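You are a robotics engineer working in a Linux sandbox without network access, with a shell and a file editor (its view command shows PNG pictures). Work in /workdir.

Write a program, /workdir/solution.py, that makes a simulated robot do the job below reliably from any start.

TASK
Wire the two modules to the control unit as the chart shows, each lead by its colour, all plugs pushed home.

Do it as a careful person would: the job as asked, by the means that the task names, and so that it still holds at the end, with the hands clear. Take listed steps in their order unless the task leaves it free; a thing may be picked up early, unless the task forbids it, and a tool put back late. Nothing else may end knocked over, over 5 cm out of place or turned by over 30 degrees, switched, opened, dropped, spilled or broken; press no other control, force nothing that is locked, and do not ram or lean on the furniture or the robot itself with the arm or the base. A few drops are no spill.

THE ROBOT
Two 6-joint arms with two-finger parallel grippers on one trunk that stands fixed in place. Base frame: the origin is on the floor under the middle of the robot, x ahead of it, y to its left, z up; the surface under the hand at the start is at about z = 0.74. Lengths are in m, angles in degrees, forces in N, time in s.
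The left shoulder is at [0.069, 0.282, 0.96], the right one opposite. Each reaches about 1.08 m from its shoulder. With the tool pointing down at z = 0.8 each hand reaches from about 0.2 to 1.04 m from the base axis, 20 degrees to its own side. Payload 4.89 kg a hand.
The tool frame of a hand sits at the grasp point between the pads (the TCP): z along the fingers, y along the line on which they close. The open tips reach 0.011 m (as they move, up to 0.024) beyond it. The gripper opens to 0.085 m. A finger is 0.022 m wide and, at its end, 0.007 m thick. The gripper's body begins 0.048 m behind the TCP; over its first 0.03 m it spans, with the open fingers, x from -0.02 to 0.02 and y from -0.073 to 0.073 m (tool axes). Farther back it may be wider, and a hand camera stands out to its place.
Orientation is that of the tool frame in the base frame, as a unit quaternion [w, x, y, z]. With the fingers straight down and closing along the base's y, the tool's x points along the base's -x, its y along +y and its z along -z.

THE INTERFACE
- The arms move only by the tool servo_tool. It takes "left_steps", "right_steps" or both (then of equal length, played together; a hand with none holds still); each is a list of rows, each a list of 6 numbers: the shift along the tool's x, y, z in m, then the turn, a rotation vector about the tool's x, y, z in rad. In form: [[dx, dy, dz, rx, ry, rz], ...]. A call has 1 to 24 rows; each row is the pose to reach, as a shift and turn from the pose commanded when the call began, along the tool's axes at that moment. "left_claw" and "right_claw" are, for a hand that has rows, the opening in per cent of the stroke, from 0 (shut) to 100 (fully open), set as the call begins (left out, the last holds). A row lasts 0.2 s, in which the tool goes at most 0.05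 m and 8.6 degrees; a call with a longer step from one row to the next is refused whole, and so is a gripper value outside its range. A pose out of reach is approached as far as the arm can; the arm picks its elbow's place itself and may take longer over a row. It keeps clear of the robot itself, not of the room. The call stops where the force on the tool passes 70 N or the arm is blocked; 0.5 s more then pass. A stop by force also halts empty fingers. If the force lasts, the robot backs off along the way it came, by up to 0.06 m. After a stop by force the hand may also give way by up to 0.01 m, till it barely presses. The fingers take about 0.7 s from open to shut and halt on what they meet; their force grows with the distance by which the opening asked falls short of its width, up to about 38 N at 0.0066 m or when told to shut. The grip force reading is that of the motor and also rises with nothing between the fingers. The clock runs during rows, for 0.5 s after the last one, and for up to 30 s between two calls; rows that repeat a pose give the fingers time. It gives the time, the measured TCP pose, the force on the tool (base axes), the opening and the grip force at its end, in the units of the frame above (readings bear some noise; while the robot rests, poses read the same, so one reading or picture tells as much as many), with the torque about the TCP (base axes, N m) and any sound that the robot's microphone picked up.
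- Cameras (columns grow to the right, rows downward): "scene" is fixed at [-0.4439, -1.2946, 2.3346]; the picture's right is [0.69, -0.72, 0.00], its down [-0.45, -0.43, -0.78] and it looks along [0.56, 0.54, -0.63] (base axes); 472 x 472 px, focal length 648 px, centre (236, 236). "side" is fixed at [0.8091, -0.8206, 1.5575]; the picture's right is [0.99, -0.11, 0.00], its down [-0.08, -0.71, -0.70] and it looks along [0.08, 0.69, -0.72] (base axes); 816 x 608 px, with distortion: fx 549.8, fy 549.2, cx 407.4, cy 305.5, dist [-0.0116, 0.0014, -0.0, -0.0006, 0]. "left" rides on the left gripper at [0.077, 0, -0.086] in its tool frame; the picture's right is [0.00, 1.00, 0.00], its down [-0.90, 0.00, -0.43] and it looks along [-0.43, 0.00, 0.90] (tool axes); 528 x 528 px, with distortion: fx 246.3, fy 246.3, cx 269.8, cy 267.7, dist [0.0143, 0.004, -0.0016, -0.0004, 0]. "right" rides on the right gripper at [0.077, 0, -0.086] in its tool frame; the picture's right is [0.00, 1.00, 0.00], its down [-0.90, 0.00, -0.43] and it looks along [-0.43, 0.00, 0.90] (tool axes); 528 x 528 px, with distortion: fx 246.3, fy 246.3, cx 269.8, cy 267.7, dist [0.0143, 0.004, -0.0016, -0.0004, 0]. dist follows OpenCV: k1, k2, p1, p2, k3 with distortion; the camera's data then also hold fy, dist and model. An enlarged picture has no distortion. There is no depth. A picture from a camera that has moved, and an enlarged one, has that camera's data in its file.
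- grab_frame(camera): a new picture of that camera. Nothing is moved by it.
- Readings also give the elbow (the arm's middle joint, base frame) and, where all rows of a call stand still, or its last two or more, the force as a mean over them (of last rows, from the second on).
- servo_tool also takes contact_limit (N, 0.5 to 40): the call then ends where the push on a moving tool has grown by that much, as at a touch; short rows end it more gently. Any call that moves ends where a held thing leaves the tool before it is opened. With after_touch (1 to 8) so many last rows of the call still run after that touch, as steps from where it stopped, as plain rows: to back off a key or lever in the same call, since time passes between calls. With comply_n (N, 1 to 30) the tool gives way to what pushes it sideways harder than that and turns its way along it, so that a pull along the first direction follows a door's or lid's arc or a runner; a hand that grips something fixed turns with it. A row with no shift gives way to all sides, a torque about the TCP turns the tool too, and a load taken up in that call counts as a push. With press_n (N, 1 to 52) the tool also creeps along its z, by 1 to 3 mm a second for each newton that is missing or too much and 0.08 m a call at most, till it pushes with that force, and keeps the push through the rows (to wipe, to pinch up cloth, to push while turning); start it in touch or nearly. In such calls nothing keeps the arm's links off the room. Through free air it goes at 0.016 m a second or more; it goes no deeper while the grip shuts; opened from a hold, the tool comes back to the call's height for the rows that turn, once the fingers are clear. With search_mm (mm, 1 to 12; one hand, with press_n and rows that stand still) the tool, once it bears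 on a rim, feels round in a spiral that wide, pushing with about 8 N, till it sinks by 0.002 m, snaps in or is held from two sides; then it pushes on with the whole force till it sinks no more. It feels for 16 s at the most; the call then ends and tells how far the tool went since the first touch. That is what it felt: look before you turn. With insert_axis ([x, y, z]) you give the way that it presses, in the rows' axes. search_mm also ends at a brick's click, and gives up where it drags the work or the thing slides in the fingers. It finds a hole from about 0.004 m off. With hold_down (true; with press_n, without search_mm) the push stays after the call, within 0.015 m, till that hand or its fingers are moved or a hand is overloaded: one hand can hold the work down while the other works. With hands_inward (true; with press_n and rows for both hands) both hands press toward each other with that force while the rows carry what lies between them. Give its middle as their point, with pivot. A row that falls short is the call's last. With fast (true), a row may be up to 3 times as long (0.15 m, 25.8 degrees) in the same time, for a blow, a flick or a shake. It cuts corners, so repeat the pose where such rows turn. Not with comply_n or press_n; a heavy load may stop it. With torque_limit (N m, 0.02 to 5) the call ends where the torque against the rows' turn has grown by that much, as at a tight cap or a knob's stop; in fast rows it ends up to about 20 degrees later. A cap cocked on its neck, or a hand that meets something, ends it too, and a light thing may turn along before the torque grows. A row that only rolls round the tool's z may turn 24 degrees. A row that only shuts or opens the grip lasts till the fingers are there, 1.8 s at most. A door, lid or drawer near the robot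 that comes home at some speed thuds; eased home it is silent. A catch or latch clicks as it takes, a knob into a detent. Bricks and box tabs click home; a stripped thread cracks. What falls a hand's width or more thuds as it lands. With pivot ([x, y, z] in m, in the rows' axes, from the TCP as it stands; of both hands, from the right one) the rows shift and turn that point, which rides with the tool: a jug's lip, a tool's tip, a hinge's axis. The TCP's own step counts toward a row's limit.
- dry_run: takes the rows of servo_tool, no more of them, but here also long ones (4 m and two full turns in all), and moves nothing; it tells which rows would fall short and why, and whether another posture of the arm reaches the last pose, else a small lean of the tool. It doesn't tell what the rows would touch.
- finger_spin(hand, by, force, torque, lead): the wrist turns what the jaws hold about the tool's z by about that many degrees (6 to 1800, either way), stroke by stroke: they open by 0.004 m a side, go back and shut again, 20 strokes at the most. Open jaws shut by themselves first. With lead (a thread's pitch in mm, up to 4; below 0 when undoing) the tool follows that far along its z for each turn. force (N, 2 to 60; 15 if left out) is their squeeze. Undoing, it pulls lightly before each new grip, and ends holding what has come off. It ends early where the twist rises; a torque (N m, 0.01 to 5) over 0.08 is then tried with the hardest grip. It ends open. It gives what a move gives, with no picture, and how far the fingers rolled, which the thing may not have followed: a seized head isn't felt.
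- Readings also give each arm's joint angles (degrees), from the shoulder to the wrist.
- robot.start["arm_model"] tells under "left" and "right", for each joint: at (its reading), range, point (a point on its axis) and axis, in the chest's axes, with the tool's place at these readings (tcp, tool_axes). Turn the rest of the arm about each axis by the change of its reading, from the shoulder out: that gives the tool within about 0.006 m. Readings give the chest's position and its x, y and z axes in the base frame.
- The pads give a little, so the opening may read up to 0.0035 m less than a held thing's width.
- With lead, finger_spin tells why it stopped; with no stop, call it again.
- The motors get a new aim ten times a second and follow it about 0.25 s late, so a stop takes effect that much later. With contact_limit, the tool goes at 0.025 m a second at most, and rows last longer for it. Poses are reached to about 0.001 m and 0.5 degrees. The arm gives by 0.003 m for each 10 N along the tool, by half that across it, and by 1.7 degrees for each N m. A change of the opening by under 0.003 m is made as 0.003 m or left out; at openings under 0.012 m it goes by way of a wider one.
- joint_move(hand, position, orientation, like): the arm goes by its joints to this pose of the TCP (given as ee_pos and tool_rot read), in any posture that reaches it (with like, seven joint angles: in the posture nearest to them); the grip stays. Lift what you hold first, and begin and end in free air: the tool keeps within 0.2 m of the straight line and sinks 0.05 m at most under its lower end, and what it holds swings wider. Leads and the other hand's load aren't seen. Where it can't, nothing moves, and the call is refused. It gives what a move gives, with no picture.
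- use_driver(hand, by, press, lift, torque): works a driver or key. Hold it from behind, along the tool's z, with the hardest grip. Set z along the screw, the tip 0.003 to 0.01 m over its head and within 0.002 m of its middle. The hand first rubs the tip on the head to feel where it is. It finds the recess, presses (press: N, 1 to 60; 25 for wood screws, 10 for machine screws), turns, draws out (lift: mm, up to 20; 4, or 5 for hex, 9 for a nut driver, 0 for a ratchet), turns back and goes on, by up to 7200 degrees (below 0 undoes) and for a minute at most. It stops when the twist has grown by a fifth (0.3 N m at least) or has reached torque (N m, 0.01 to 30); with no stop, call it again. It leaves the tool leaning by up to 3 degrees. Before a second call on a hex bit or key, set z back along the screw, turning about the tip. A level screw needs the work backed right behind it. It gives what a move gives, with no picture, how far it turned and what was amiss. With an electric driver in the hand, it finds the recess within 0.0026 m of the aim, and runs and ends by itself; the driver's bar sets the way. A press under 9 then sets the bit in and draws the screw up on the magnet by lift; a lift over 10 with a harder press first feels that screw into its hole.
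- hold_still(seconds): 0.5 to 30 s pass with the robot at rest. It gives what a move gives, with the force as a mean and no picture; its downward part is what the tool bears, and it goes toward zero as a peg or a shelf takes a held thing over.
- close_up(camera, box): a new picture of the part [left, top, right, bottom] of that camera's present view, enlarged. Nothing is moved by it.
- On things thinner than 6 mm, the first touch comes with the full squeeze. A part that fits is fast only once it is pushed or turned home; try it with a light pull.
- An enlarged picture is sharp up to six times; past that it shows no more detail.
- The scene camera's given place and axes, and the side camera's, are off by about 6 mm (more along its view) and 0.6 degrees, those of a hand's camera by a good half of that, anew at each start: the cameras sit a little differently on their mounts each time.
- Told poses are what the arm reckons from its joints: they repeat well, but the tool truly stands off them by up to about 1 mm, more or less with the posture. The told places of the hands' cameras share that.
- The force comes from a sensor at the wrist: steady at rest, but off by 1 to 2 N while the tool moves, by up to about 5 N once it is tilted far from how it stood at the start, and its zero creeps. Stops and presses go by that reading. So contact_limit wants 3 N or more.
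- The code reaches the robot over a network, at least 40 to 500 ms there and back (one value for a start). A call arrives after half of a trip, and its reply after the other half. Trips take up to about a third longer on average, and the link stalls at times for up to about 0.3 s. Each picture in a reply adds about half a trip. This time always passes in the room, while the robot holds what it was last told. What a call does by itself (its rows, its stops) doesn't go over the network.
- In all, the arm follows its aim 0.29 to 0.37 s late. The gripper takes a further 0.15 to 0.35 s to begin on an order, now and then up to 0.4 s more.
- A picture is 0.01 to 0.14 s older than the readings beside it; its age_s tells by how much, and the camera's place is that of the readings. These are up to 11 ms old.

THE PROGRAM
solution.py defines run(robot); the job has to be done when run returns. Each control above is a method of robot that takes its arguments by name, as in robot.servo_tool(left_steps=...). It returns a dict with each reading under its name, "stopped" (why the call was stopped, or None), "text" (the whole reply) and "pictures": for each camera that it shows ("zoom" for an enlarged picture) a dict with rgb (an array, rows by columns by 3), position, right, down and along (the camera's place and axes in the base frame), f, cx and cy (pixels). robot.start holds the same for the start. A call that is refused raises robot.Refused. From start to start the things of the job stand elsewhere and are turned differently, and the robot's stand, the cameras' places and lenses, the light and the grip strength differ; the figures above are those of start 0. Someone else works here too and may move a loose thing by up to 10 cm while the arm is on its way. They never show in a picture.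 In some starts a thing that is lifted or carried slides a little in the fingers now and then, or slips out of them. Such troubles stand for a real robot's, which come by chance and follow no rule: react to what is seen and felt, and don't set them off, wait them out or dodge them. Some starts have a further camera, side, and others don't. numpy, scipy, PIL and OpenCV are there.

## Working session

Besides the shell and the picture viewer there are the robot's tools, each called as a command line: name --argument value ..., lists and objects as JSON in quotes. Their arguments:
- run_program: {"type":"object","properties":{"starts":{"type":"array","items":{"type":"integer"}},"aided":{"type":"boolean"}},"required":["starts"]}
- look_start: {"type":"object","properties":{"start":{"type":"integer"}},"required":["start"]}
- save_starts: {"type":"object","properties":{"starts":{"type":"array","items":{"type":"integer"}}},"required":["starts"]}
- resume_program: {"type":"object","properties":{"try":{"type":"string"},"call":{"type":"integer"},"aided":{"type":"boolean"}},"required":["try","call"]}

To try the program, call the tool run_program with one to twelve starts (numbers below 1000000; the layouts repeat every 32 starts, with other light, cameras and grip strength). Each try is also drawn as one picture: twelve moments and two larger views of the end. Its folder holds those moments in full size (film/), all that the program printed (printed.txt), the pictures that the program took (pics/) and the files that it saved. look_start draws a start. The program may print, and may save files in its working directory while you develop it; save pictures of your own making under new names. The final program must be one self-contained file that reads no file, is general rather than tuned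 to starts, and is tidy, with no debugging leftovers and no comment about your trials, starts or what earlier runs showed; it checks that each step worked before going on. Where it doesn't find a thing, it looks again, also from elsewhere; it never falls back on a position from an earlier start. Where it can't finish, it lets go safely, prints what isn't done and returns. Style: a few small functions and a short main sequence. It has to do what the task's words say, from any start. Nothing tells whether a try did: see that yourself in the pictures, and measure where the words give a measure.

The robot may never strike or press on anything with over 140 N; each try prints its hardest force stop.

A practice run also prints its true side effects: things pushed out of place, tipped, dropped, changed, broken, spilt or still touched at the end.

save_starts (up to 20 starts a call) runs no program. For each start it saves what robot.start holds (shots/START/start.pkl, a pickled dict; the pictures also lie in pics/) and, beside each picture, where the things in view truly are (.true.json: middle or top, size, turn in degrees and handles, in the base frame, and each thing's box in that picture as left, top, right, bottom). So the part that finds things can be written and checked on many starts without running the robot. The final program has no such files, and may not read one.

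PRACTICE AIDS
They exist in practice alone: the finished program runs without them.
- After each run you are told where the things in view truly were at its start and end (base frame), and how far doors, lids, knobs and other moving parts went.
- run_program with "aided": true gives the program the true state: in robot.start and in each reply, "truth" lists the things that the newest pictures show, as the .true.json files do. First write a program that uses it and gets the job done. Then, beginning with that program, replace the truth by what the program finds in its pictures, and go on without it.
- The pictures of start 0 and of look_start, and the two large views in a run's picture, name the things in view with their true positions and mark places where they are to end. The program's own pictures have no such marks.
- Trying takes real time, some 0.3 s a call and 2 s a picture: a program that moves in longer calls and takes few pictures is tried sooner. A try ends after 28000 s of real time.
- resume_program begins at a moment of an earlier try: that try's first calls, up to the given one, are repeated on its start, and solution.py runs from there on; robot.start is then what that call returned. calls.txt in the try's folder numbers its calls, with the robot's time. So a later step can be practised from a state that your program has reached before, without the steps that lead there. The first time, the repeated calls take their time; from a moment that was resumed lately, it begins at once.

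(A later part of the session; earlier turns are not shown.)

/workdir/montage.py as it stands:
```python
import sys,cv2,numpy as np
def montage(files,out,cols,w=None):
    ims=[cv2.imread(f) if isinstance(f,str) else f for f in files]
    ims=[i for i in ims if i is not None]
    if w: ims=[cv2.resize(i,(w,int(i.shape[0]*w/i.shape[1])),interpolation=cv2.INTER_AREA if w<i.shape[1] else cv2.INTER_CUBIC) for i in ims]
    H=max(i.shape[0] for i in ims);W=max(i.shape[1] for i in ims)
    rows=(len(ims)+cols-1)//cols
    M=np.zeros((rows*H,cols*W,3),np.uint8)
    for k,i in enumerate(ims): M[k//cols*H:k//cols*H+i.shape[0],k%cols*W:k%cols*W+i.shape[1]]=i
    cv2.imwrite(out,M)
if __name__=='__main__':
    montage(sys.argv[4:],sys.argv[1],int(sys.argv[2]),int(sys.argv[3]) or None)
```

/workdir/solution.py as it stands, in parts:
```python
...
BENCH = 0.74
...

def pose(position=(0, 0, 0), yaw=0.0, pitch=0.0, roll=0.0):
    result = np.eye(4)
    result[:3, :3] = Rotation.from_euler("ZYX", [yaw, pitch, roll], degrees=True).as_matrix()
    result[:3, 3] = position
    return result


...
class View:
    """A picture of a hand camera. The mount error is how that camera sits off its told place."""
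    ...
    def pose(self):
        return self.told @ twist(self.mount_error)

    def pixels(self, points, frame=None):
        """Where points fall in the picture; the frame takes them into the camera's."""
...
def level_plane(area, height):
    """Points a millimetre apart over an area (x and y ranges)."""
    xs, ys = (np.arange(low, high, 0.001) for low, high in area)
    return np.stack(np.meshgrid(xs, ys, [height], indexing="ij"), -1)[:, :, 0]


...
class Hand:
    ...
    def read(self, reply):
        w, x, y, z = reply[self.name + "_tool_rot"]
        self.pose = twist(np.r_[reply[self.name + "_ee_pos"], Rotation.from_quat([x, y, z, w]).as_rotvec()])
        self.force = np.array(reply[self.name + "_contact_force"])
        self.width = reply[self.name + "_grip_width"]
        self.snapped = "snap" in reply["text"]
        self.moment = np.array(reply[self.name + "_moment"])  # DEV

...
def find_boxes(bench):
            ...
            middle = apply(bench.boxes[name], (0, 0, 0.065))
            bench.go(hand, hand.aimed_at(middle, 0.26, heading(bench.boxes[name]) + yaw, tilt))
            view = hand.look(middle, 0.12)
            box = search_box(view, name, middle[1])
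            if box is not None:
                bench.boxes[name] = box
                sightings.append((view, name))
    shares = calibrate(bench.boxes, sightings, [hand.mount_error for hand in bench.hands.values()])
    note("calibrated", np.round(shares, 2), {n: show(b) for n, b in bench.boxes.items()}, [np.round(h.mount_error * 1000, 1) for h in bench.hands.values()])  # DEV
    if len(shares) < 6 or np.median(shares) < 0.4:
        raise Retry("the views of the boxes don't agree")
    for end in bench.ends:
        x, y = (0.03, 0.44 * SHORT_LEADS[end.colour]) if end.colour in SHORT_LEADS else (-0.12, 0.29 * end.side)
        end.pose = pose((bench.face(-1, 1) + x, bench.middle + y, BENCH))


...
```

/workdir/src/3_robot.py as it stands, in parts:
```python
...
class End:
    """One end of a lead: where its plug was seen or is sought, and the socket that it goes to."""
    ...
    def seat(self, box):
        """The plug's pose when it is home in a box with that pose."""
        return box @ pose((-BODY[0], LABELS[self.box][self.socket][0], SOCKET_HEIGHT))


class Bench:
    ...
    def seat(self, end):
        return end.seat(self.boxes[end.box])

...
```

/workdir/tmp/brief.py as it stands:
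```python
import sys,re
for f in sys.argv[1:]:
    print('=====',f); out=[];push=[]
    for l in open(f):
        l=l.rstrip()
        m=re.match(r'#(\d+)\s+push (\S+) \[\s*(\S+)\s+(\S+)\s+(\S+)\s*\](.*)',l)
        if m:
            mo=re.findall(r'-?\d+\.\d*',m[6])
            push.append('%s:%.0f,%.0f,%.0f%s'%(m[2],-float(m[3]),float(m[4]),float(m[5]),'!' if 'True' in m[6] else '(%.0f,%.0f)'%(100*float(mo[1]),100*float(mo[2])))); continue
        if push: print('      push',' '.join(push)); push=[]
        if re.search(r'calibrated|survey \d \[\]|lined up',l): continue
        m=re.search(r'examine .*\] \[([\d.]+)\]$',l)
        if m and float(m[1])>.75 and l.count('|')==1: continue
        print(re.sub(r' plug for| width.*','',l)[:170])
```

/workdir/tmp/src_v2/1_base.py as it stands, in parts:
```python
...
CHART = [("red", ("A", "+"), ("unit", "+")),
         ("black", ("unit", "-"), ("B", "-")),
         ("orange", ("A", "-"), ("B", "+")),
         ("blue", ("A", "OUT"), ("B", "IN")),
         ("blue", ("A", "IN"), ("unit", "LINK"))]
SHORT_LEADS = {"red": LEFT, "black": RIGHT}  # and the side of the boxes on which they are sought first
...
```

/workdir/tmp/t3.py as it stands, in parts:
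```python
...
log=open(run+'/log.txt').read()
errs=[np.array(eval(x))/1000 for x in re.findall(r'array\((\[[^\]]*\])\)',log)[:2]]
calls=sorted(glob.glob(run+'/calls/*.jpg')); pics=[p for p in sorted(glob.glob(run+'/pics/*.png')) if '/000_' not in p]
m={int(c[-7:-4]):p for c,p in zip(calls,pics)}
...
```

```bash
cd /workdir && python3 tmp/brief.py runs/011_start7/log.txt | cut -c1-200 | sed -n 1,70p
```

```text
===== runs/011_start7/log.txt
#27 == clear blue A IN [794.7 204.0 747.3|79 -0 -4]
#33   gripped left 0.0172 off [-0.1 -0.2 -0.0|-0 0 -0] [ 1.  -0.9 -1.5] yaw 0 tilt 15 tips 1.5
#33   lay blue A IN [644.7 174.0 748.0|111 0 0] cost 0.038
#43 == connect red unit + 0
#45 make_ready red unit + [802.6 459.0 748.0|167 0 0] turn 193
#51   gripped left 0.0168 off [-0.8 0.1 0.0|0 -0 -0] [-0.3 -0.2 -0.3] yaw 180 tilt 15 tips 1.7
#51   lay red unit + [767.9 439.5 748.0|-80 0 0] cost 0.028
#64   gripped left 0.0172 off [0.4 -0.0 0.2|-0 0 0] [-1.  -0.2  0.1] yaw 0 tilt 15 tips 1.1
#66   box unit [-0.5 -0.2 1.0|0 0 0] 0.54
#69   hold [0.6 0.1 1.3|-0 -0 0] 0.69 true <1.1 0.2 0.1 tilt 90>
      push 6.2:7,1,2(-5,-4) 4.6:10,3,3(15,-3) 1.4:10,2,2(3,-2) -0.4:15,3,3!
#79   box unit [0.1 -0.2 1.2|-0 0 0] 0.68
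#79   is_home red unit + [-0.0 0.1 -0.1|-0 0 -0] 0.97 true <0.1 0.1 -0.4 tilt 90>
#79 == connect red A + 0
#88   gripped left 0.0168 off [0.1 0.6 -0.3|0 -0 0] [ 1.1  0.1 -0.5] yaw 0 tilt 15 tips 1.7
#90   box A [0.1 0.5 1.0|0 0 0] 0.62
#93   hold [2.2 0.8 0.4|-0 0 0] 0.81 true <2.1 0.1 -0.2 tilt 88>
      push 6.2:6,3,1(-2,-0) 4.3:12,3,2(5,-1) 3.9:17,3,2(-3,-4) 2.8:24,4,3(5,0) -1.2:21,1,4!
#106   box A [0.2 -0.1 0.9|0 0 0] 0.69
#106   is_home red A + [-0.2 0.2 0.3|-0 1 -0] 0.97 true <0.6 0.5 -0.1 tilt 89>
#108 == connect black unit - 0
#109 make_ready black unit - [887.7 -423.9 748.0|-158 0 0] turn 202
#113   examine black unit - [888.2 -424.6 746.9|-158 0 -0] [0.75]
#115   gripped right 0.0172 off [0.7 0.1 0.5|0 0 0] [-0.5  0.6  0.3] yaw 180 tilt 15 tips 0.9
#115   lay black unit - [789.2 -420.2 748.0|80 0 0] cost 0.0
#117    STOP right stopped in row 2 (right hand): the force on the tool changed [-0.7  1.1  0.6]
#123 make_ready black unit - [792.6 -419.1 748.0|84 0 0] turn 84
#125   examine black unit - [791.1 -418.4 747.4|85 3 -5] [0.56] [790.5 -418.5 748.4|84 5 -7] 0.65 <-0.6 -0.7 1.5 tilt 87>
#127   examine black unit - [790.6 -418.6 749.1|85 3 -1] [0.69] [790.6 -418.7 749.2|84 3 85] 0.79 <-0.3 0.7 0.5 tilt 87>
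#129   gripped right 0.0299 off [0.3 0.1 -0.3|0 0 -0] [-1.3  0.9  0.4] yaw -90 tilt 15 tips 10.4
#129   lay black unit - [789.2 -419.1 748.0|80 0 0] cost 0.0
#136 make_ready black unit - [792.6 -418.5 748.0|78 5 -0] turn 78
#138   examine black unit - [790.9 -418.4 747.4|81 2 -4] [0.46] [789.5 -418.0 750.6|81 1 37] 0.55 <-0.9 -0.9 -0.1 tilt 87>
#140   examine black unit - [790.7 -418.6 748.7|80 3 -6] [0.73]
#142   gripped right 0.0299 off [-0.5 0.3 0.0|-0 -0 -1] [-1.1  1.3  0.5] yaw -90 tilt 15 tips 10.1
#142   lay black unit - [784.2 -418.5 748.0|78 0 0] cost 0.005
the black unit - can't be taken the right way
#149 == connect black unit - 1
#150 make_ready black unit - [787.5 -417.5 748.0|80 0 0] turn 80
#152   examine black unit - [786.1 -417.3 746.8|79 3 -5] [0.64] [785.2 -417.3 748.4|79 4 -7] 0.7 <-0.9 -0.1 1.6 tilt 87>
#154   examine black unit - [785.4 -417.4 749.3|79 2 -2] [0.63] [785.3 -417.5 749.5|79 3 84] 0.76 <-0.6 0.5 -0.2 tilt 87>
#156   gripped right 0.0299 off [0.1 0.2 0.1|0 -0 0] [-0.6  1.1  0.7] yaw -90 tilt 15 tips 10.0
#156   lay black unit - [782.5 -417.5 748.0|80 0 0] cost 0.005
#163 make_ready black unit - [784.5 -417.4 748.0|79 0 0] turn 79
#165   examine black unit - [784.2 -417.5 746.6|80 3 -5] [0.65]
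#167   examine black unit - [783.7 -417.7 749.0|80 3 -7] [0.82] [783.3 -417.7 749.4|80 3 85] 0.87 <-0.4 0.6 -0.2 tilt 87>
#169   gripped right 0.0299 off [0.4 -0.4 -0.1|0 0 0] [-1.1  1.4  0.1] yaw -90 tilt 15 tips 10.1
#169   lay black unit - [779.5 -417.4 748.0|79 0 0] cost 0.005
#176 make_ready black unit - [782.4 -417.3 748.0|79 0 0] turn 79
#178   examine black unit - [781.1 -417.3 746.7|79 4 -4] [0.71] [781.0 -417.4 746.8|79 4 -5] 0.77 <-1.1 0.6 3.2 tilt 87>
#182   gripped right 0.0299 off [0.0 -0.5 -0.3|-0 -0 -0] [-0.5  1.7  0.4] yaw -90 tilt 15 tips 10.5
#182   lay black unit - [777.4 -417.3 748.0|79 0 0] cost 0.005
the black unit - can't be taken the right way
#189 == connect black unit - 2
#191 make_ready black unit - [779.5 -417.6 748.0|79 5 -0] turn 79
#193   examine black unit - [778.6 -417.4 747.1|80 3 -4] [0.5] [776.6 -416.9 751.3|81 0 36] 0.63 <-0.8 -2.0 -0.2 tilt 87>
#197   gripped right 0.0172 off [0.4 -0.5 -0.3|0 -0 -0] [-0.4  0.2  0.3] yaw 180 tilt 15 tips 1.6
#197   lay black unit - [774.5 -417.6 748.0|79 0 0] cost 0.005
#210   gripped right 0.0172 off [-0.6 0.2 -0.2|-0 0 -0] [ 1.  -0.9  0.7] yaw 0 tilt 15 tips 1.8
#213   box unit [1.5 1.1 0.7|-0 0 0] 0.54
#216   hold [0.6 0.6 0.1|-0 0 0] 0.56 [-0.1 0.6 1.2|-0 4 0] 0.72 true <-1.2 0.7 1.2 tilt 85>
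      push 6.2:6,-1,-0(5,2) 4.5:12,-2,2(8,-3) 3.7:16,-1,1(4,-2) -0.3:14,-2,2!
#226   box unit [0.1 -0.3 0.4|-0 0 0] 0.65
#226   is_home black unit - [0.5 0.1 -0.6|0 -0 0] 0.5 true <-0.4 0.2 0.4 tilt 89>
#226 == connect black B - 0
#231   examine black B - [757.5 -209.1 747.2|-119 1 1] [0.7]
#233   examine black B - [756.8 -209.7 747.1|-119 -0 0] [0.73]
#235   gripped right 0.0172 off [0.1 -0.3 0.6|-0 0 -0] [0.2 0.3 0.9] yaw 0 tilt 15 tips 6.4
#237   box B [0.4 0.2 0.7|-0 0 0] 0.47
```

```bash
cd /workdir && grep -h "stopped in row" runs/011_start7/calls.txt | head -3; sed -n 1,12p runs/011_start7/calls.txt | cut -c1-220; ls runs/011_start7/pics | head; grep -n "==\|survey" runs/011_start12/log.txt | cut -c1-110
```

```text
1 2.6 s servo_tool
2 5.1 s servo_tool
3 5.5 s grab_frame
4 9.1 s servo_tool
5 9.4 s close_up
6 12.8 s servo_tool
7 13.2 s close_up
8 16.5 s servo_tool
9 16.9 s close_up
10 20.8 s servo_tool
11 21.1 s close_up
12 25.4 s servo_tool
000_left.json
000_left.png
000_right.json
000_right.png
000_scene.json
000_scene.png
000_side.json
000_side.png
004_left.json
004_left.png
2:#26 survey 2 [] {black: [([764.8 -349.2 747.3|-149 -1 1], 0.83), ([800.8 -409.3 747.9|-152 -4 -1], 0.79)], o
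3:#26 == clear orange plug for B + [801.1 -221.5 748.4|-90 -6 0]
8:#40 survey 1 [] {black: [([802.3 -410.0 747.2|-152 -3 -3], 0.78), ([766.2 -349.9 747.0|-151 -3 -3], 0.76), (
9:#40 == clear blue plug for A IN [814.1 223.1 748.2|62 1 -3]
14:#54 survey 1 [] {orange: [([754.6 346.6 747.8|82 4 -1], 0.95)], blue: [([710.4 226.4 747.5|96 0 -3], 0.97),
15:#56 survey 1 [] {red: [([935.5 502.1 747.1|156 -2 -2], 0.98), ([906.7 437.0 747.0|156 -1 3], 0.98)], black:
16:#56 == connect red plug for unit + 0
17:#57 survey 1 [] {red: [([906.7 437.0 746.9|155 -1 2], 0.97), ([935.2 502.2 747.4|156 -1 -2], 0.93)], black:
23:#70 survey 1 [] {red: [([780.1 459.1 746.3|-91 -1 4], 0.92), ([875.6 451.4 746.2|-79 1 -3], 0.91)], orange:
35:#92 == connect red plug for A + 0
36:#95 survey 1 [] {red: [([784.4 234.0 747.3|44 3 -2], 0.95)], orange: [([753.4 345.7 747.8|84 3 1], 0.97)], 
48:#118 survey 1 [] {black: [([799.2 -407.7 747.3|-149 -0 -3], 0.84), ([762.9 -347.4 747.8|-148 -1 -0], 0.81)]
49:#118 == connect black plug for unit - 0
50:#120 survey 1 [] {black: [([799.0 -407.4 747.0|-148 -0 -3], 0.81), ([762.9 -347.3 748.0|-149 -1 0], 0.71)]}
56:#133 survey 1 [] {black: [([737.3 -384.3 748.0|85 2 -0], 0.86), ([773.6 -370.8 747.4|104 1 -2], 0.76)], ora
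69:#156 == connect black plug for B - 0
70:#159 survey 1 [] {black: [([758.5 -131.2 748.4|-54 -1 1], 0.81)], orange: [([630.9 -191.8 747.0|-124 -2 -4]
83:#181 == connect orange plug for A - 0
84:#183 survey 1 [] {orange: [([753.3 345.3 748.1|84 3 1], 0.97)], blue: [([676.0 353.8 745.8|92 -1 0], 1.0), 
95:#204 == sort_blue_leads 0
96:#210 survey 2 [] {orange: [([627.2 -266.9 747.2|-93 1 -2], 0.97)], blue: [([677.3 355.3 746.6|92 2 -3], 0.9
100:#219 survey 1 [] {orange: [([627.5 -267.1 746.8|-93 1 -3], 0.98)], blue: [([671.9 -341.4 746.7|-98 1 1], 0
101:#222 survey 1 [] {orange: [([627.3 -267.2 746.3|-93 0 -3], 0.98)], blue: [([674.9 -323.4 746.5|-96 0 2], 0
104:#222 == take_both_ends 0
105:#224 survey 1 [] {orange: [([627.9 -264.2 748.3|-92 -0 -1], 0.88)], blue: [([675.1 -319.9 747.6|-97 -4 2],
109:#231 == connect blue plug for B IN 0
118:#246 == connect blue plug for A OUT 0
126:#261 == take_both_ends 0
127:#264 survey 1 [] {blue: [([676.2 354.2 745.9|92 0 -0], 0.98)]}
131:#272 survey 1 [] {orange: [([612.8 -243.1 748.0|-87 2 -7], 0.88)], blue: [([668.0 -216.7 746.3|-94 0 2], 0
135:#279 == connect blue plug for unit LINK 0
147:#298 == connect blue plug for A IN 0
156:#316 == connect orange plug for B + 0
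157:#319 survey 1 [] {orange: [([614.6 -242.9 747.3|-88 -1 1], 0.98)]}
```

```bash
cd /workdir && cat > tmp/top.py <<'E'
# top-down maps of the survey pictures of a run, one per phase
import sys,json,glob,re;sys.path.insert(0,'/workdir')
from solution import *
from PIL import Image
from montage import montage
def load(run):
    log=open(run+'/log.txt').read()
    errs=[np.array(eval(x))/1000 for x in re.findall(r'array\((\[[^\]]*\])\)',log)[:2]]
    calls=sorted(glob.glob(run+'/calls/*.jpg')); pics=sorted([p for p in glob.glob(run+'/pics/*.png') if '/000_' not in p],key=lambda p:int(p.split('/')[-1].split('_')[0]))
    m={int(c.split('/')[-1][:-4]):p for c,p in zip(calls,pics)}
    cal=[l for l in log.split('\n') if 'calibrated' in l][0]
    b={n:[float(x) for x in re.split(r'[ |]',v)] for n,v in re.findall(r'(\w+): \[([^\]]*)\]',cal)}
    boxes={n:pose(np.array(v[:3])/1000,v[3]) for n,v in b.items()}
    def view(n):
        f=m[n]; d=json.load(open(f[:-4]+'.json')); d['rgb']=np.array(Image.open(f).convert('RGB'))
        side=0 if d['position'][1]>boxes['unit'][1,3] else 1
        if 'left' in f: side=0
        if 'right' in f: side=1
        return View(d,errs[side])
    return log,m,boxes,view
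def top(views,y0,z=BENCH+0.003):
    plane=level_plane(((0.56,0.92),(y0-0.56,y0+0.56)),z)[::-1,::-1]
    out=np.zeros(plane.shape,np.uint8); best=np.full(plane.shape[:2],9.)
    for v in views:
        px=(v.pixels(plane)-.5).astype(np.float32)
        im=cv2.remap(v.rgb,px,None,cv2.INTER_LINEAR); d=np.linalg.norm(plane[...,:2]-v.pose[:2,3],axis=-1)
        d[im.sum(-1)==0]=9
        out[d<best]=im[d<best]; best=np.minimum(best,d)
    return np.ascontiguousarray(out[...,::-1])
if __name__=='__main__':
    ims=[]
    for run in sys.argv[3:]:
        log,m,boxes,view=load(run)
        marks=[(int(a),b) for a,b in re.findall(r'#(\d+) == (.*)',log)]+[(9999,'')]
        for key in sys.argv[2].split(','):
            ks=[k for k,(n,t) in enumerate(marks) if re.search(key,t)] if key!='first' else [-1]
            for k in ks[:2]:
                lo,hi=(marks[k][0],marks[k+1][0]) if k>=0 else (20,marks[0][0])
                ns=[n for n in m if lo<n<=hi and 'zoom' not in m[n]]
                if not ns: continue
                im=top([view(n) for n in ns[::-1]],boxes['unit'][1,3])
                cv2.putText(im,run[5:]+' '+(marks[k][1] if k>=0 else 'first')+str(ns),(5,20),0,0.7,(0,255,255),2); ims.append(im)
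    montage(ims,sys.argv[1],2 if len(ims)<9 else 3,800 if len(ims)<9 else 660)
E
python3 tmp/top.py tmp/m.png first runs/010_start{0,1,2,3,4,5} runs/011_start{6,7,8,9,10,11,12,13,14,15}; python3 tmp/top.py tmp/m1.png sort_blue runs/011_start{6,7,8,9,10,11,12,13,14,15,4,33}
```

```text
(no output)
```

View /workdir/tmp/m.png

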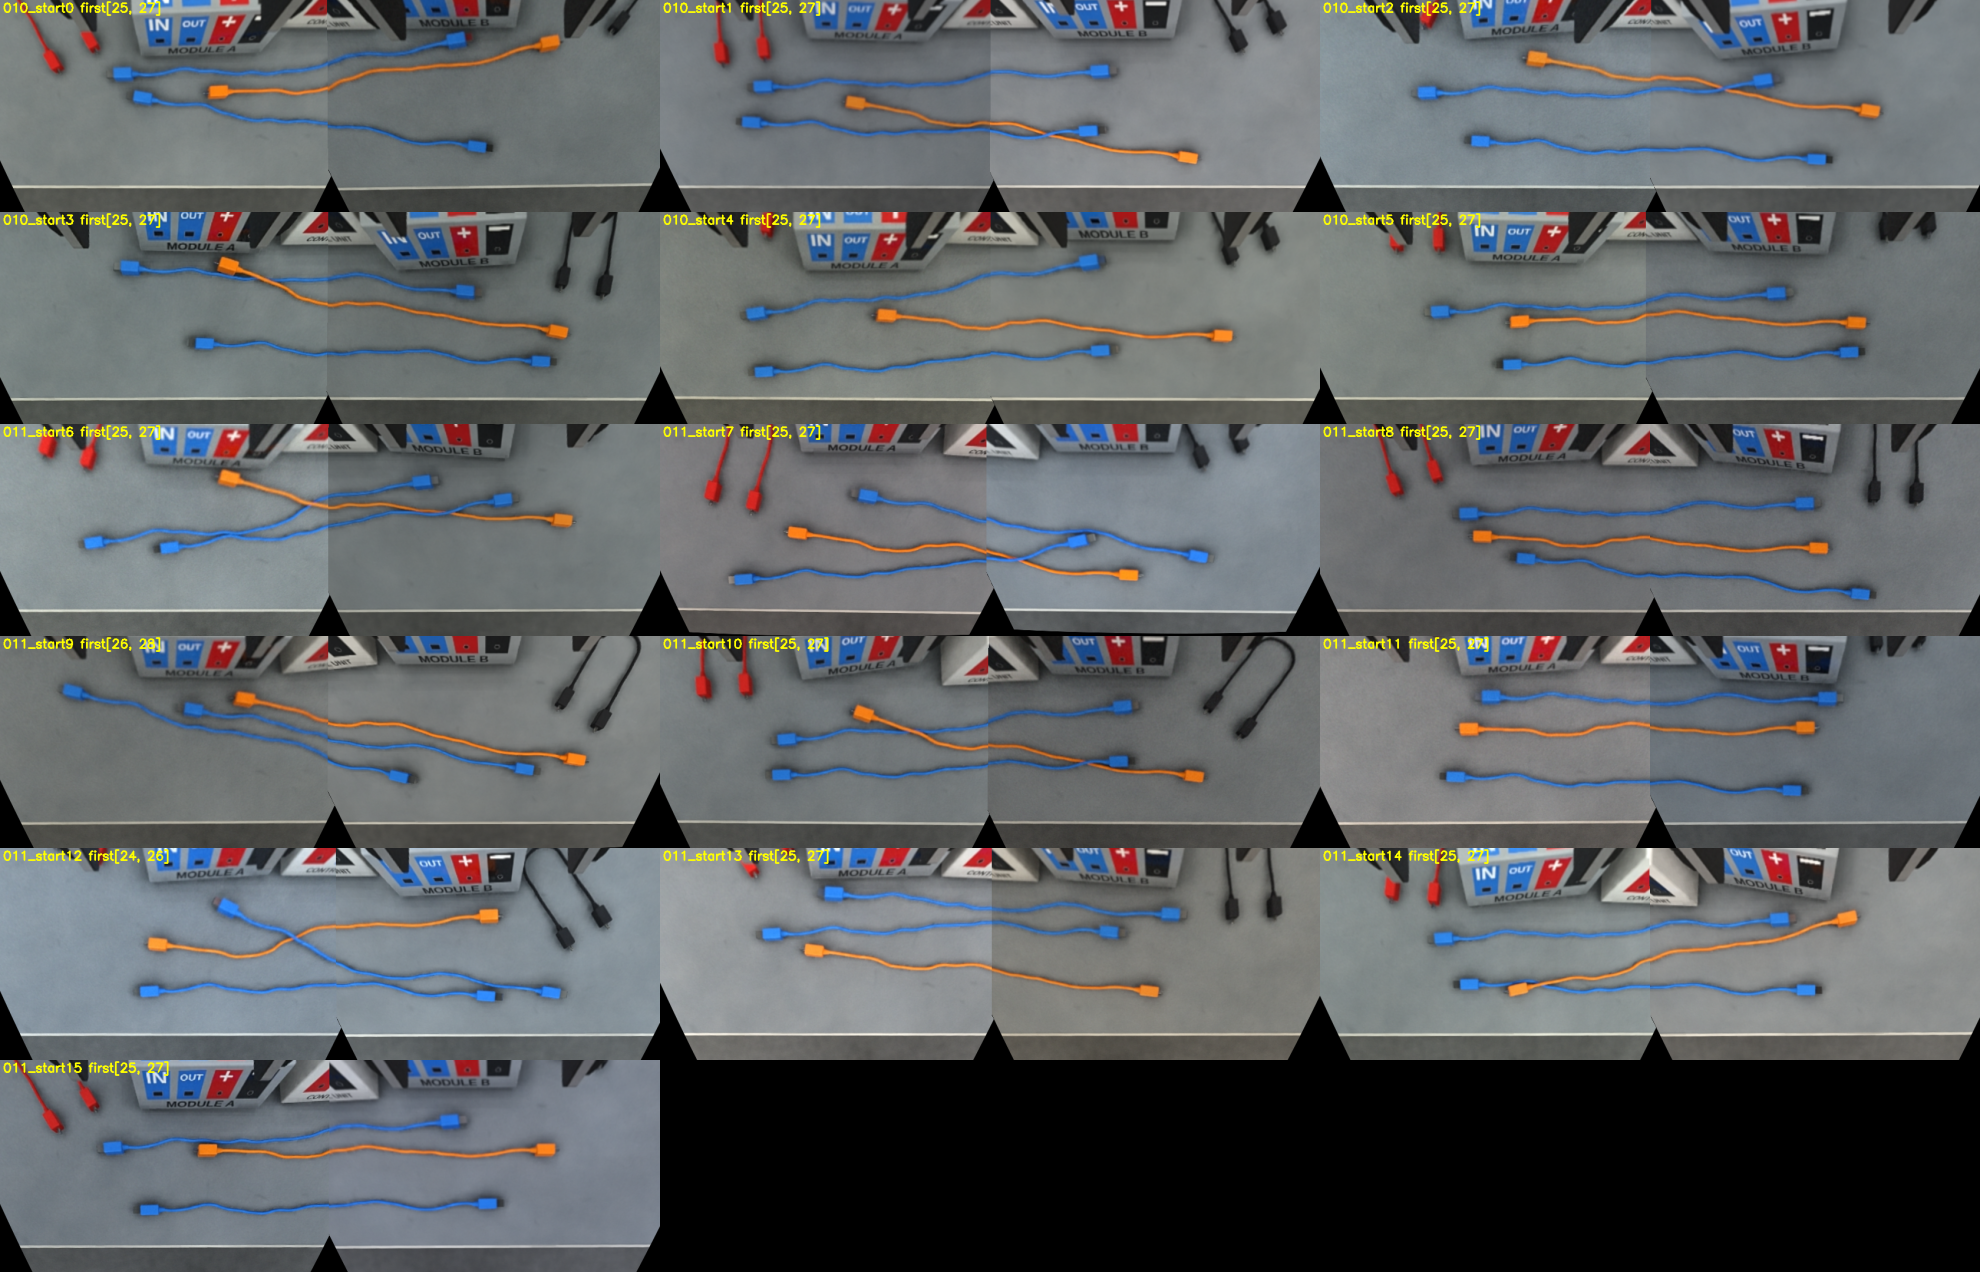

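View /workdir/tmp/m1.png

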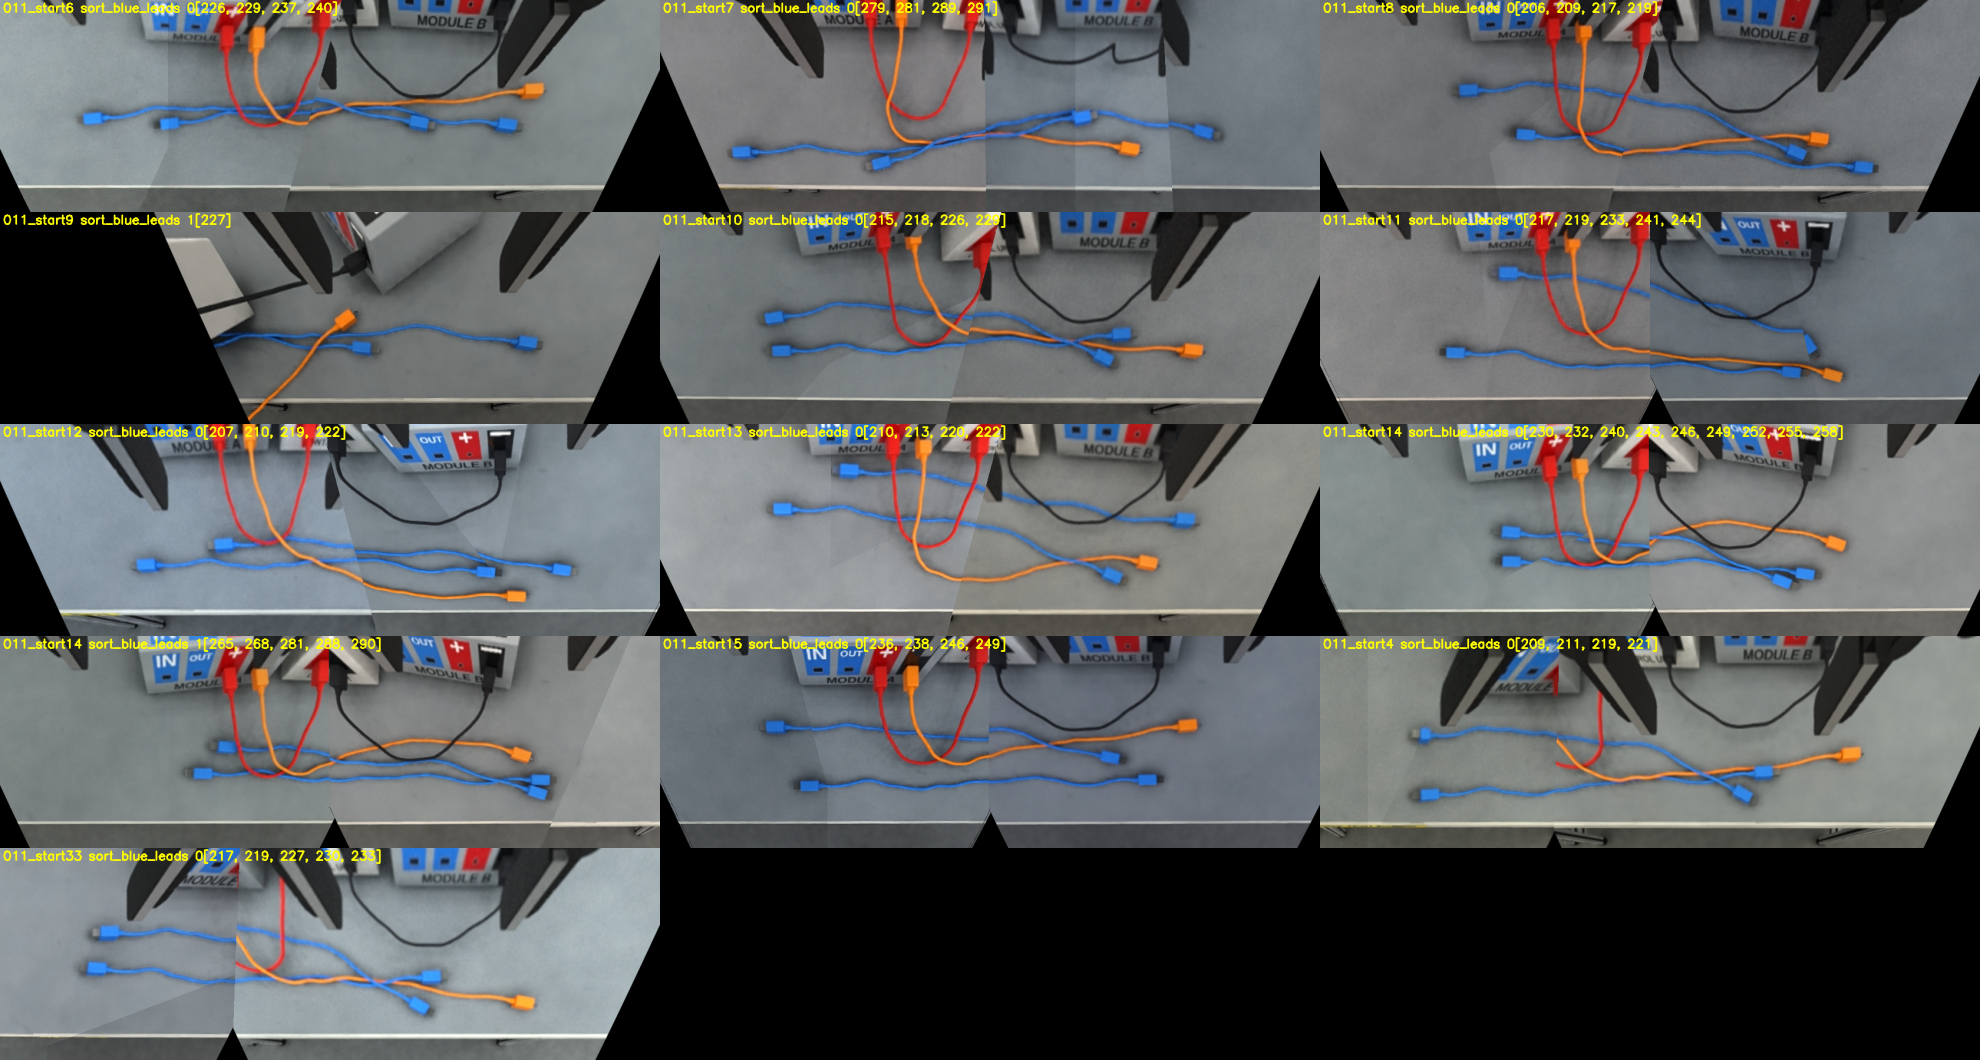

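```bash
cd /workdir && grep -n "gripped [a-z]* 0.016[0-4]" runs/01*/log.txt | cut -c1-150; python3 - <<'E'
import re,glob,numpy as np,itertools
for f in sorted(glob.glob('runs/01[01]_start*/log.txt')):
    l=[l for l in open(f) if ' survey ' in l][0]
    seg=re.search(r'blue: \[(.*?\))\]',l)[1]
    P=[[float(x) for x in re.split(r'[ |]',v)] for v in re.findall(r'\(\[([^\]]*)\]',seg)][:4]
    P=np.array(sorted(P,key=lambda p:-p[1]))
    out=[]
    for pairs in (((0,2),(1,3)),((0,3),(1,2))):
        s=[]
        for a,b in pairs:
            d=P[a,:2]-P[b,:2]; ch=np.degrees(np.arctan2(d[1],d[0]))
            s.append('%.0f (%3.0f %3.0f)'%(np.linalg.norm(d),P[a,3]-ch,P[b,3]+180-ch))
        out.append(' '.join(s))
    print(f[5:-8].ljust(12),'  ||  '.join(out))
E
```

```text
010_start0   568 ( -5   3) 573 ( -3   0)  ||  611 ( 12   3) 541 (-21  -1)
010_start1   571 ( -3   4) 572 ( -2  -1)  ||  596 (-12  -6) 557 (  9  11)
010_start2   570 ( -1   5) 571 ( -1   1)  ||  668 ( 11   8) 492 (-16  -5)
010_start3   570 (  0  -2) 571 (  1   1)  ||  710 (  9  11) 454 (-13 -17)
010_start4   570 ( -2  -3) 571 ( -1  -1)  ||  587 ( 13   9) 580 (-15 -12)
010_start5   571 ( -1  -0) 572 ( -1  -0)  ||  694 (  8   8) 466 (-14 -12)
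011_start10  571 ( -1  -0) 572 ( -1  -1)  ||  588 (-10  -7) 564 (  8   6)
011_start11  570 (  0   1) 570 (  0   0)  ||  642 (-14 -12) 535 ( 17  16)
011_start12  570 (  3  -3) 565 (-14   5)  ||  678 (  2  -9) 463 (-10  14)
011_start13  573 (  2  -5) 571 ( -1   1)  ||  674 ( -1  -5) 474 (  4   3)
011_start14  570 ( -1  -1) 571 (  1   1)  ||  619 ( 10   8) 538 (-12 -10)
011_start15  573 ( -1  -1) 573 ( -0  -0)  ||  640 ( 11   9) 532 (-15 -13)
011_start33  570 ( -2   5) 571 ( -1  -0)  ||  595 (-12  -6) 556 (  9  11)
011_start4   571 ( -2  -3) 572 ( -1  -1)  ||  587 ( 13   9) 580 (-15 -12)
011_start6   565 ( -3  -4) 570 ( -0  -0)  ||  693 (  1   2) 445 ( -6  -8)
011_start7   570 ( -2   7) 569 ( -1   0)  ||  766 (  1 -13) 369 (  1  25)
011_start8   570 ( -1   0) 570 (  1  -0)  ||  675 ( 12   5) 484 (-16  -9)
011_start9   570 ( -1   1) 569 (  1   1)  ||  770 ( -5   1) 371 (  9   5)
```

```bash
cd /workdir && grep -ho "gripped [a-z]* [0-9.]*" runs/01*/log.txt | awk '{print $3}' | sort | uniq -c; grep -n "gripped [a-z]* 0.016 \|gripped [a-z]* 0.015" runs/01*/log.txt | cut -c1-150; python3 tmp/brief.py runs/011_start11/log.txt | sed -n '/sort_blue/,$p' | cut -c1-180 | head -60
```

```text
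      2 0.0
      1 0.0036
      1 0.016
     24 0.0166
     61 0.0167
     97 0.0168
      9 0.0169
     12 0.017
     10 0.0171
     20 0.0172
     19 0.0173
      1 0.0177
      1 0.0183
      2 0.0223
      1 0.0229
      7 0.0299
     21 0.03
      7 0.0301
runs/011_start14/log.txt:230:#492   gripped right 0.016 off [0.1 0.4 -1.3|-0 -0 -0] [1.3 0.4 1.8] yaw 0 tilt 7 tips 8.2
#214 == sort_blue_leads 0
#219 make_ready blue unit LINK [694.6 -269.3 748.0|-146 0 0] turn 146
#226   gripped right 0.0167 off [0.1 -0.1 -0.3|0 -0 0] [-0.1  0.2  0.8] yaw 0 tilt 15 tips 1.7
#226   lay blue unit LINK [716.8 -299.3 748.0|-80 0 0] cost 0.032
#239   gripped right 0.0167 off [-0.3 0.2 0.3|-0 -0 -0] [0.5 0.4 0.4] yaw 0 tilt 15 tips 1.2
#244   tug [0.0004 0.0096]
#244   blue order blue A OUT blue B IN
#244 == take_both_ends 0
#246 make_ready blue A OUT [813.2 237.0 748.0|86 0 0] turn 86
#252   gripped left 0.03 off [0.1 0.4 -0.2|0 0 0] [ 1.2 -1.5  0.5] yaw -90 tilt 15 tips 10.3
#252   lay blue A OUT [769.0 237.0 748.0|80 0 0] cost 0.0
#264   gripped left 0.0173 off [0.0 -0.8 0.6|-0 -0 0] [ 1.8  0.1 -1.1] yaw 0 tilt 15 tips 0.9
#265 == connect blue B IN 0
#267   box B [0.5 -1.4 1.1|0 0 0] 0.45
#270   hold [0.2 0.4 1.4|-0 0 -0] 0.69 true <0.2 0.8 -0.1 tilt 90>
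      push 6.2:6,-1,3(3,0) 4.6:12,-1,3(8,-1) 0.5:10,-1,2!
#281   box B [-0.2 0.2 1.0|-0 0 0] 0.57
#281   is_home blue B IN [-0.1 0.2 0.2|-0 0 -0] 0.95 true <0.1 -0.3 -0.2 tilt 90>
#281 == connect blue A OUT 0
#284   box A [0.2 -0.9 1.0|0 0 0] 0.57
#287   hold [-0.1 -0.8 1.6|0 0 -0] 0.67 true <0.0 -1.2 0.5 tilt 90>
      push 6.5:5,-0,3(13,3) 5.4:12,-0,3(10,2) 4.0:18,-0,4(13,2) -0.0:14,-1,3!
#297   box A [0.3 0.1 0.8|0 0 0] 0.68
#297   is_home blue A OUT [-0.6 -0.1 0.1|0 0 -0] 0.97 true <-0.7 -0.3 0.0 tilt 91>
#297 == take_both_ends 0
#306   gripped left 0.0167 off [0.0 -0.1 -0.1|-0 0 0] [ 1.1 -0.6 -0.5] yaw 0 tilt 15 tips 1.5
#314   gripped right 0.0167 off [-0.3 -0.1 -0.1|0 0 -0] [0.  0.8 0.7] yaw 0 tilt 15 tips 7.2
#315 == connect blue unit LINK 0
#316    STOP right stopped in row 6 (right hand): the held thing left the tool; [0.1 0.1 1.1]
stopped in row 6 (right hand): the held thing left the tool; the commanded pose is now the measured one
#318 == connect blue unit LINK 1
#326   gripped right 0.0167 off [0.2 -0.2 -1.3|0 -0 -0] [0.  0.5 0.7] yaw 0 tilt 15 tips 8.1
#328   box unit [-0.1 -0.7 0.9|0 0 0] 0.7
#331   hold [-0.2 0.1 1.8|-0 0 -0] 0.78 true <0.0 -0.2 -0.1 tilt 90>
      push 5.9:8,-1,2(-9,-3) 5.1:13,-1,3(-3,-4) 1.2:9,-0,1!
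#340   box unit [0.4 0.2 1.0|-0 0 0] 0.77
#340   is_home blue unit LINK [-0.7 0.1 -0.0|0 -0 0] 0.95 true <-0.4 0.3 -1.2 tilt 91>
#340 == connect blue A IN 0
#343   box A [-0.1 -0.7 0.7|-0 0 0] 0.41
#346   hold [0.5 -0.4 1.4|0 0 -0] 0.69 true <1.0 -0.7 0.0 tilt 90>
      push 6.2:5,0,3(-3,-1) 4.9:12,-0,2(-2,-1) 3.8:17,-1,2(-1,-1) -0.6:14,-0,3!
#356   box A [-0.1 0.1 1.1|-0 0 0] 0.52
#356   is_home blue A IN [-0.3 0.0 0.2|0 1 -0] 0.97 true <0.0 -0.1 -0.3 tilt 90>
#356 == connect orange B + 0
#364   gripped right 0.0167 off [0.2 0.7 0.4|-0 0 -0] [-0.2  0.3  1.2] yaw 0 tilt 15 tips 1.1
#366   box B [-0.2 0.9 1.0|-0 0 0] 0.58
#369   hold [-0.3 0.9 1.2|0 0 -0] 0.69 true <0.3 1.4 -0.3 tilt 90>
      push 7.0:11,-1,3(2,3) 5.5:15,-1,4(5,2) 4.5:22,-1,4(10,1) 0.3:20,-1,3!
#381   box B [0.2 0.1 0.9|-0 0 0] 0.67
#381   is_home orange B + [-0.4 0.1 0.5|-0 0 0] 0.97 true <-0.5 -0.4 -0.1 tilt 90>
#383   box A [0.2 0.1 0.9|0 0 0] 0.52
#383   is_home blue A IN [-0.3 0.0 0.3|0 1 -0] 0.97 true <-0.1 -0.3 -0.1 tilt 90>
#385   box A [-0.1 0.5 0.8|-0 0 0] 0.66
#385   is_home blue A OUT [-0.6 -0.2 0.2|0 0 -0] 0.95 true <0.3 -0.3 0.0 tilt 91>
#388   box A [-0.1 0.4 0.9|-0 0 0] 0.65
#388   is_home red A + [-0.8 -0.2 0.6|1 0 0] 0.97 true <-0.7 -0.1 -0.1 tilt 90>
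#390   box A [-0.4 0.4 0.8|-0 0 0] 0.51
#390   is_home orange A - [-0.8 0.1 0.8|0 0 0] 0.97 true <0.1 -0.1 0.0 tilt 90>
#392   box unit [0.0 -0.6 0.9|-0 0 0] 0.64
#392   is_home red unit + [-0.1 0.1 -0.2|-0 -0 0] 0.95 true <-0.5 0.3 -0.1 tilt 90>
```

```bash
cd /workdir && sed -n '222,262p' runs/011_start14/log.txt | grep -v survey | cut -c1-170; python3 montage.py tmp/m.png 4 480 $(ls runs/011_start14/calls/{48[5-9],49[0-9],50[0-9]}.jpg 2>/dev/null)
```

```text
#458     push 4.5 [-12.8   0.6   2.9] [-0.13 -0.06 -0.05]
#459     push 0.8 [-9.4 -0.8  1.9] True
#464   box A [-0.0 -0.3 1.2|-0 0 0] 0.5
#464   is_home blue plug for A IN [-0.4 0.2 0.1|0 0 -0] 0.97 true <-1.1 -0.3 -0.4 tilt 91>
#464 == connect orange plug for B + 0
#487   examine orange plug for B + [718.4 164.4 747.2|-82 -0 1] [0.43] [717.7 165.6 748.8|-83 -0 89] 0.83 <-0.4 -0.8 -0.3 tilt 90>
#490   examine orange plug for B + [718.4 163.5 746.8|-82 -0 -1] [0.48] [717.7 164.9 747.8|-83 -5 87] 0.77 <-1.0 0.3 -0.4 tilt 90>
#492   gripped right 0.016 off [0.1 0.4 -1.3|-0 -0 -0] [1.3 0.4 1.8] yaw 0 tilt 7 tips 8.2
#493    HEARD heard: pop, thud
the arm fell short of its goal
Traceback (most recent call last):
  File "solution.py", line 1163, in connect
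    plug_in(bench, end)
    ~~~~~~~^^^^^^^^^^^^
  File "solution.py", line 1144, in plug_in
    seat = bring_to_socket(bench, end)
  File "solution.py", line 1062, in bring_to_socket
    carry(end, lifted, placed(lifted, (min(x, plug[0, 3]), *lifted[1:3, 3])), placed(over, (x, *over[1:3, 3])), over)
    ~~~~~^^^^^^^^^^^^^^^^^^^^^^^^^^^^^^^^^^^^^^^^^^^^^^^^^^^^^^^^^^^^^^^^^^^^^^^^^^^^^^^^^^^^^^^^^^^^^^^^^^^^^^^^^^^^
  File "solution.py", line 869, in carry
    hand.move(*[goal @ inverse(hand.plug) for goal in goals], step=0.025)
    ~~~~~~~~~^^^^^^^^^^^^^^^^^^^^^^^^^^^^^^^^^^^^^^^^^^^^^^^^^^^^^^^^^^^^
  File "solution.py", line 461, in move
    raise Retry("the arm fell short of its goal")
<run_path>.Retry: the arm fell short of its goal

During handling of the above exception, another exception occurred:

Traceback (most recent call last):
  File "solution.py", line 1352, in run
    real_run(Spy(robot))
    ~~~~~~~~^^^^^^^^^^^^
  File "solution.py", line 1275, in run
    connect(bench, orange[1])
    ~~~~~~~^^^^^^^^^^^^^^^^^^
  File "solution.py", line 1167, in connect
    set_down(bench, end)
    ~~~~~~~~^^^^^^^^^^^^
  File "solution.py", line 912, in set_down
    let_go(end)
```

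View /workdir/tmp/m.png

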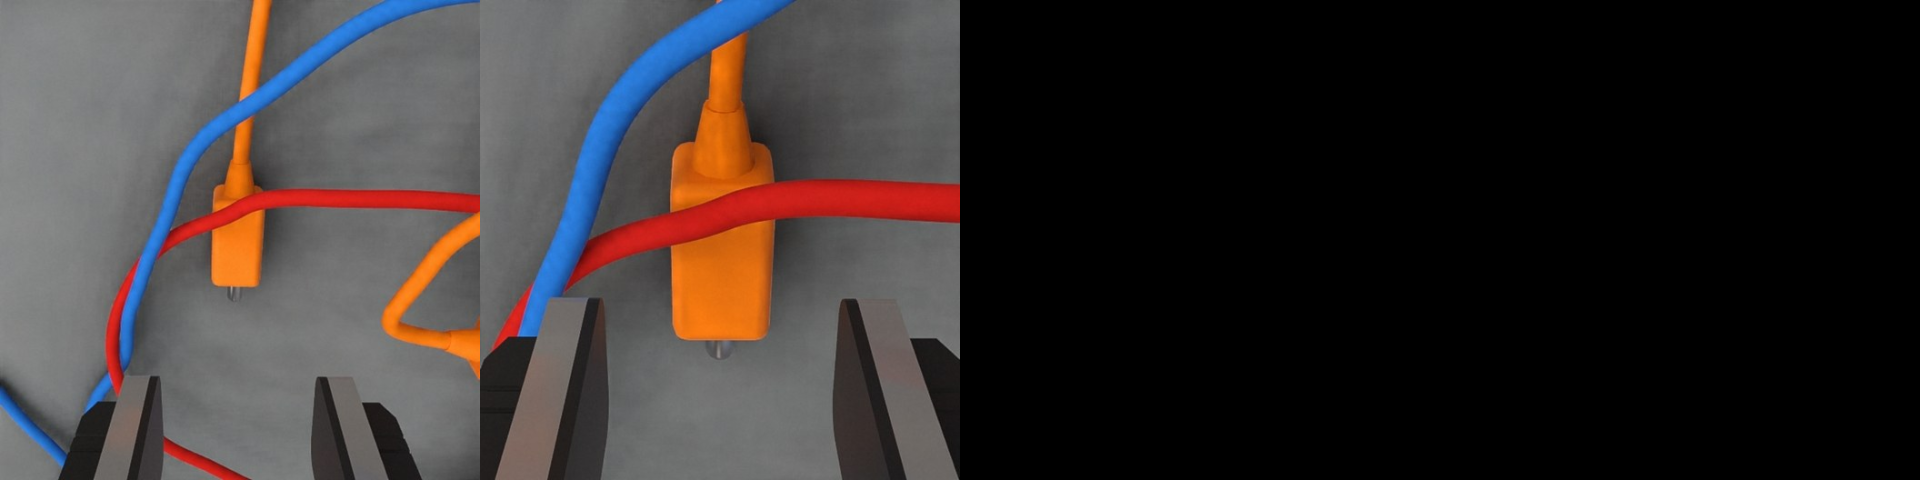

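```bash
cd /workdir && cat > tmp/bows.py <<'E'
import sys;sys.path.insert(0,'/workdir');sys.path.insert(0,'/workdir/tmp')
from top import *
ims=[]
for run in sys.argv[1:]:
    log,m,boxes,view=load(run)
    marks=[(int(a),b) for a,b in re.findall(r'#(\d+) == (.*)',log)]+[(9999,'')]
    k=[k for k,(n,t) in enumerate(marks) if 'take_both' in t][-1]
    ns=[n for n in m if marks[k][0]<n<=marks[k+1][0] and 'zoom' not in m[n]]
    y0=boxes['unit'][1,3]
    im=top([view(n) for n in ns[::-1]],y0,BENCH+0.006)
    for c,l,r in CHART:
        a,b=(End(c,1,*e).seat(boxes[e[0]])[:2,3] for e in (l,r))
        mid,half=(a+b)/2,(a-b)/2; L=0.385 if c in SHORT_LEADS else 0.575
        depth=np.sqrt(2*(L/np.pi)**2-half@half); t=np.linspace(0,np.pi,30)[:,None]
        for x,y in mid+np.cos(t)*half-np.sin(t)*[depth,0]:
            cv2.circle(im,(int((y0+0.56-y)*1000),int((0.92-x)*1000)),2,(255,255,255),-1)
    cv2.putText(im,run[5:]+str(ns),(5,20),0,0.7,(0,255,255),2); ims.append(im)
montage(ims,'tmp/m.png',2,950)
E
python3 tmp/bows.py runs/011_start{6,7,8,10,11,12,13,15,4,33}
```

```text
(no output)
```

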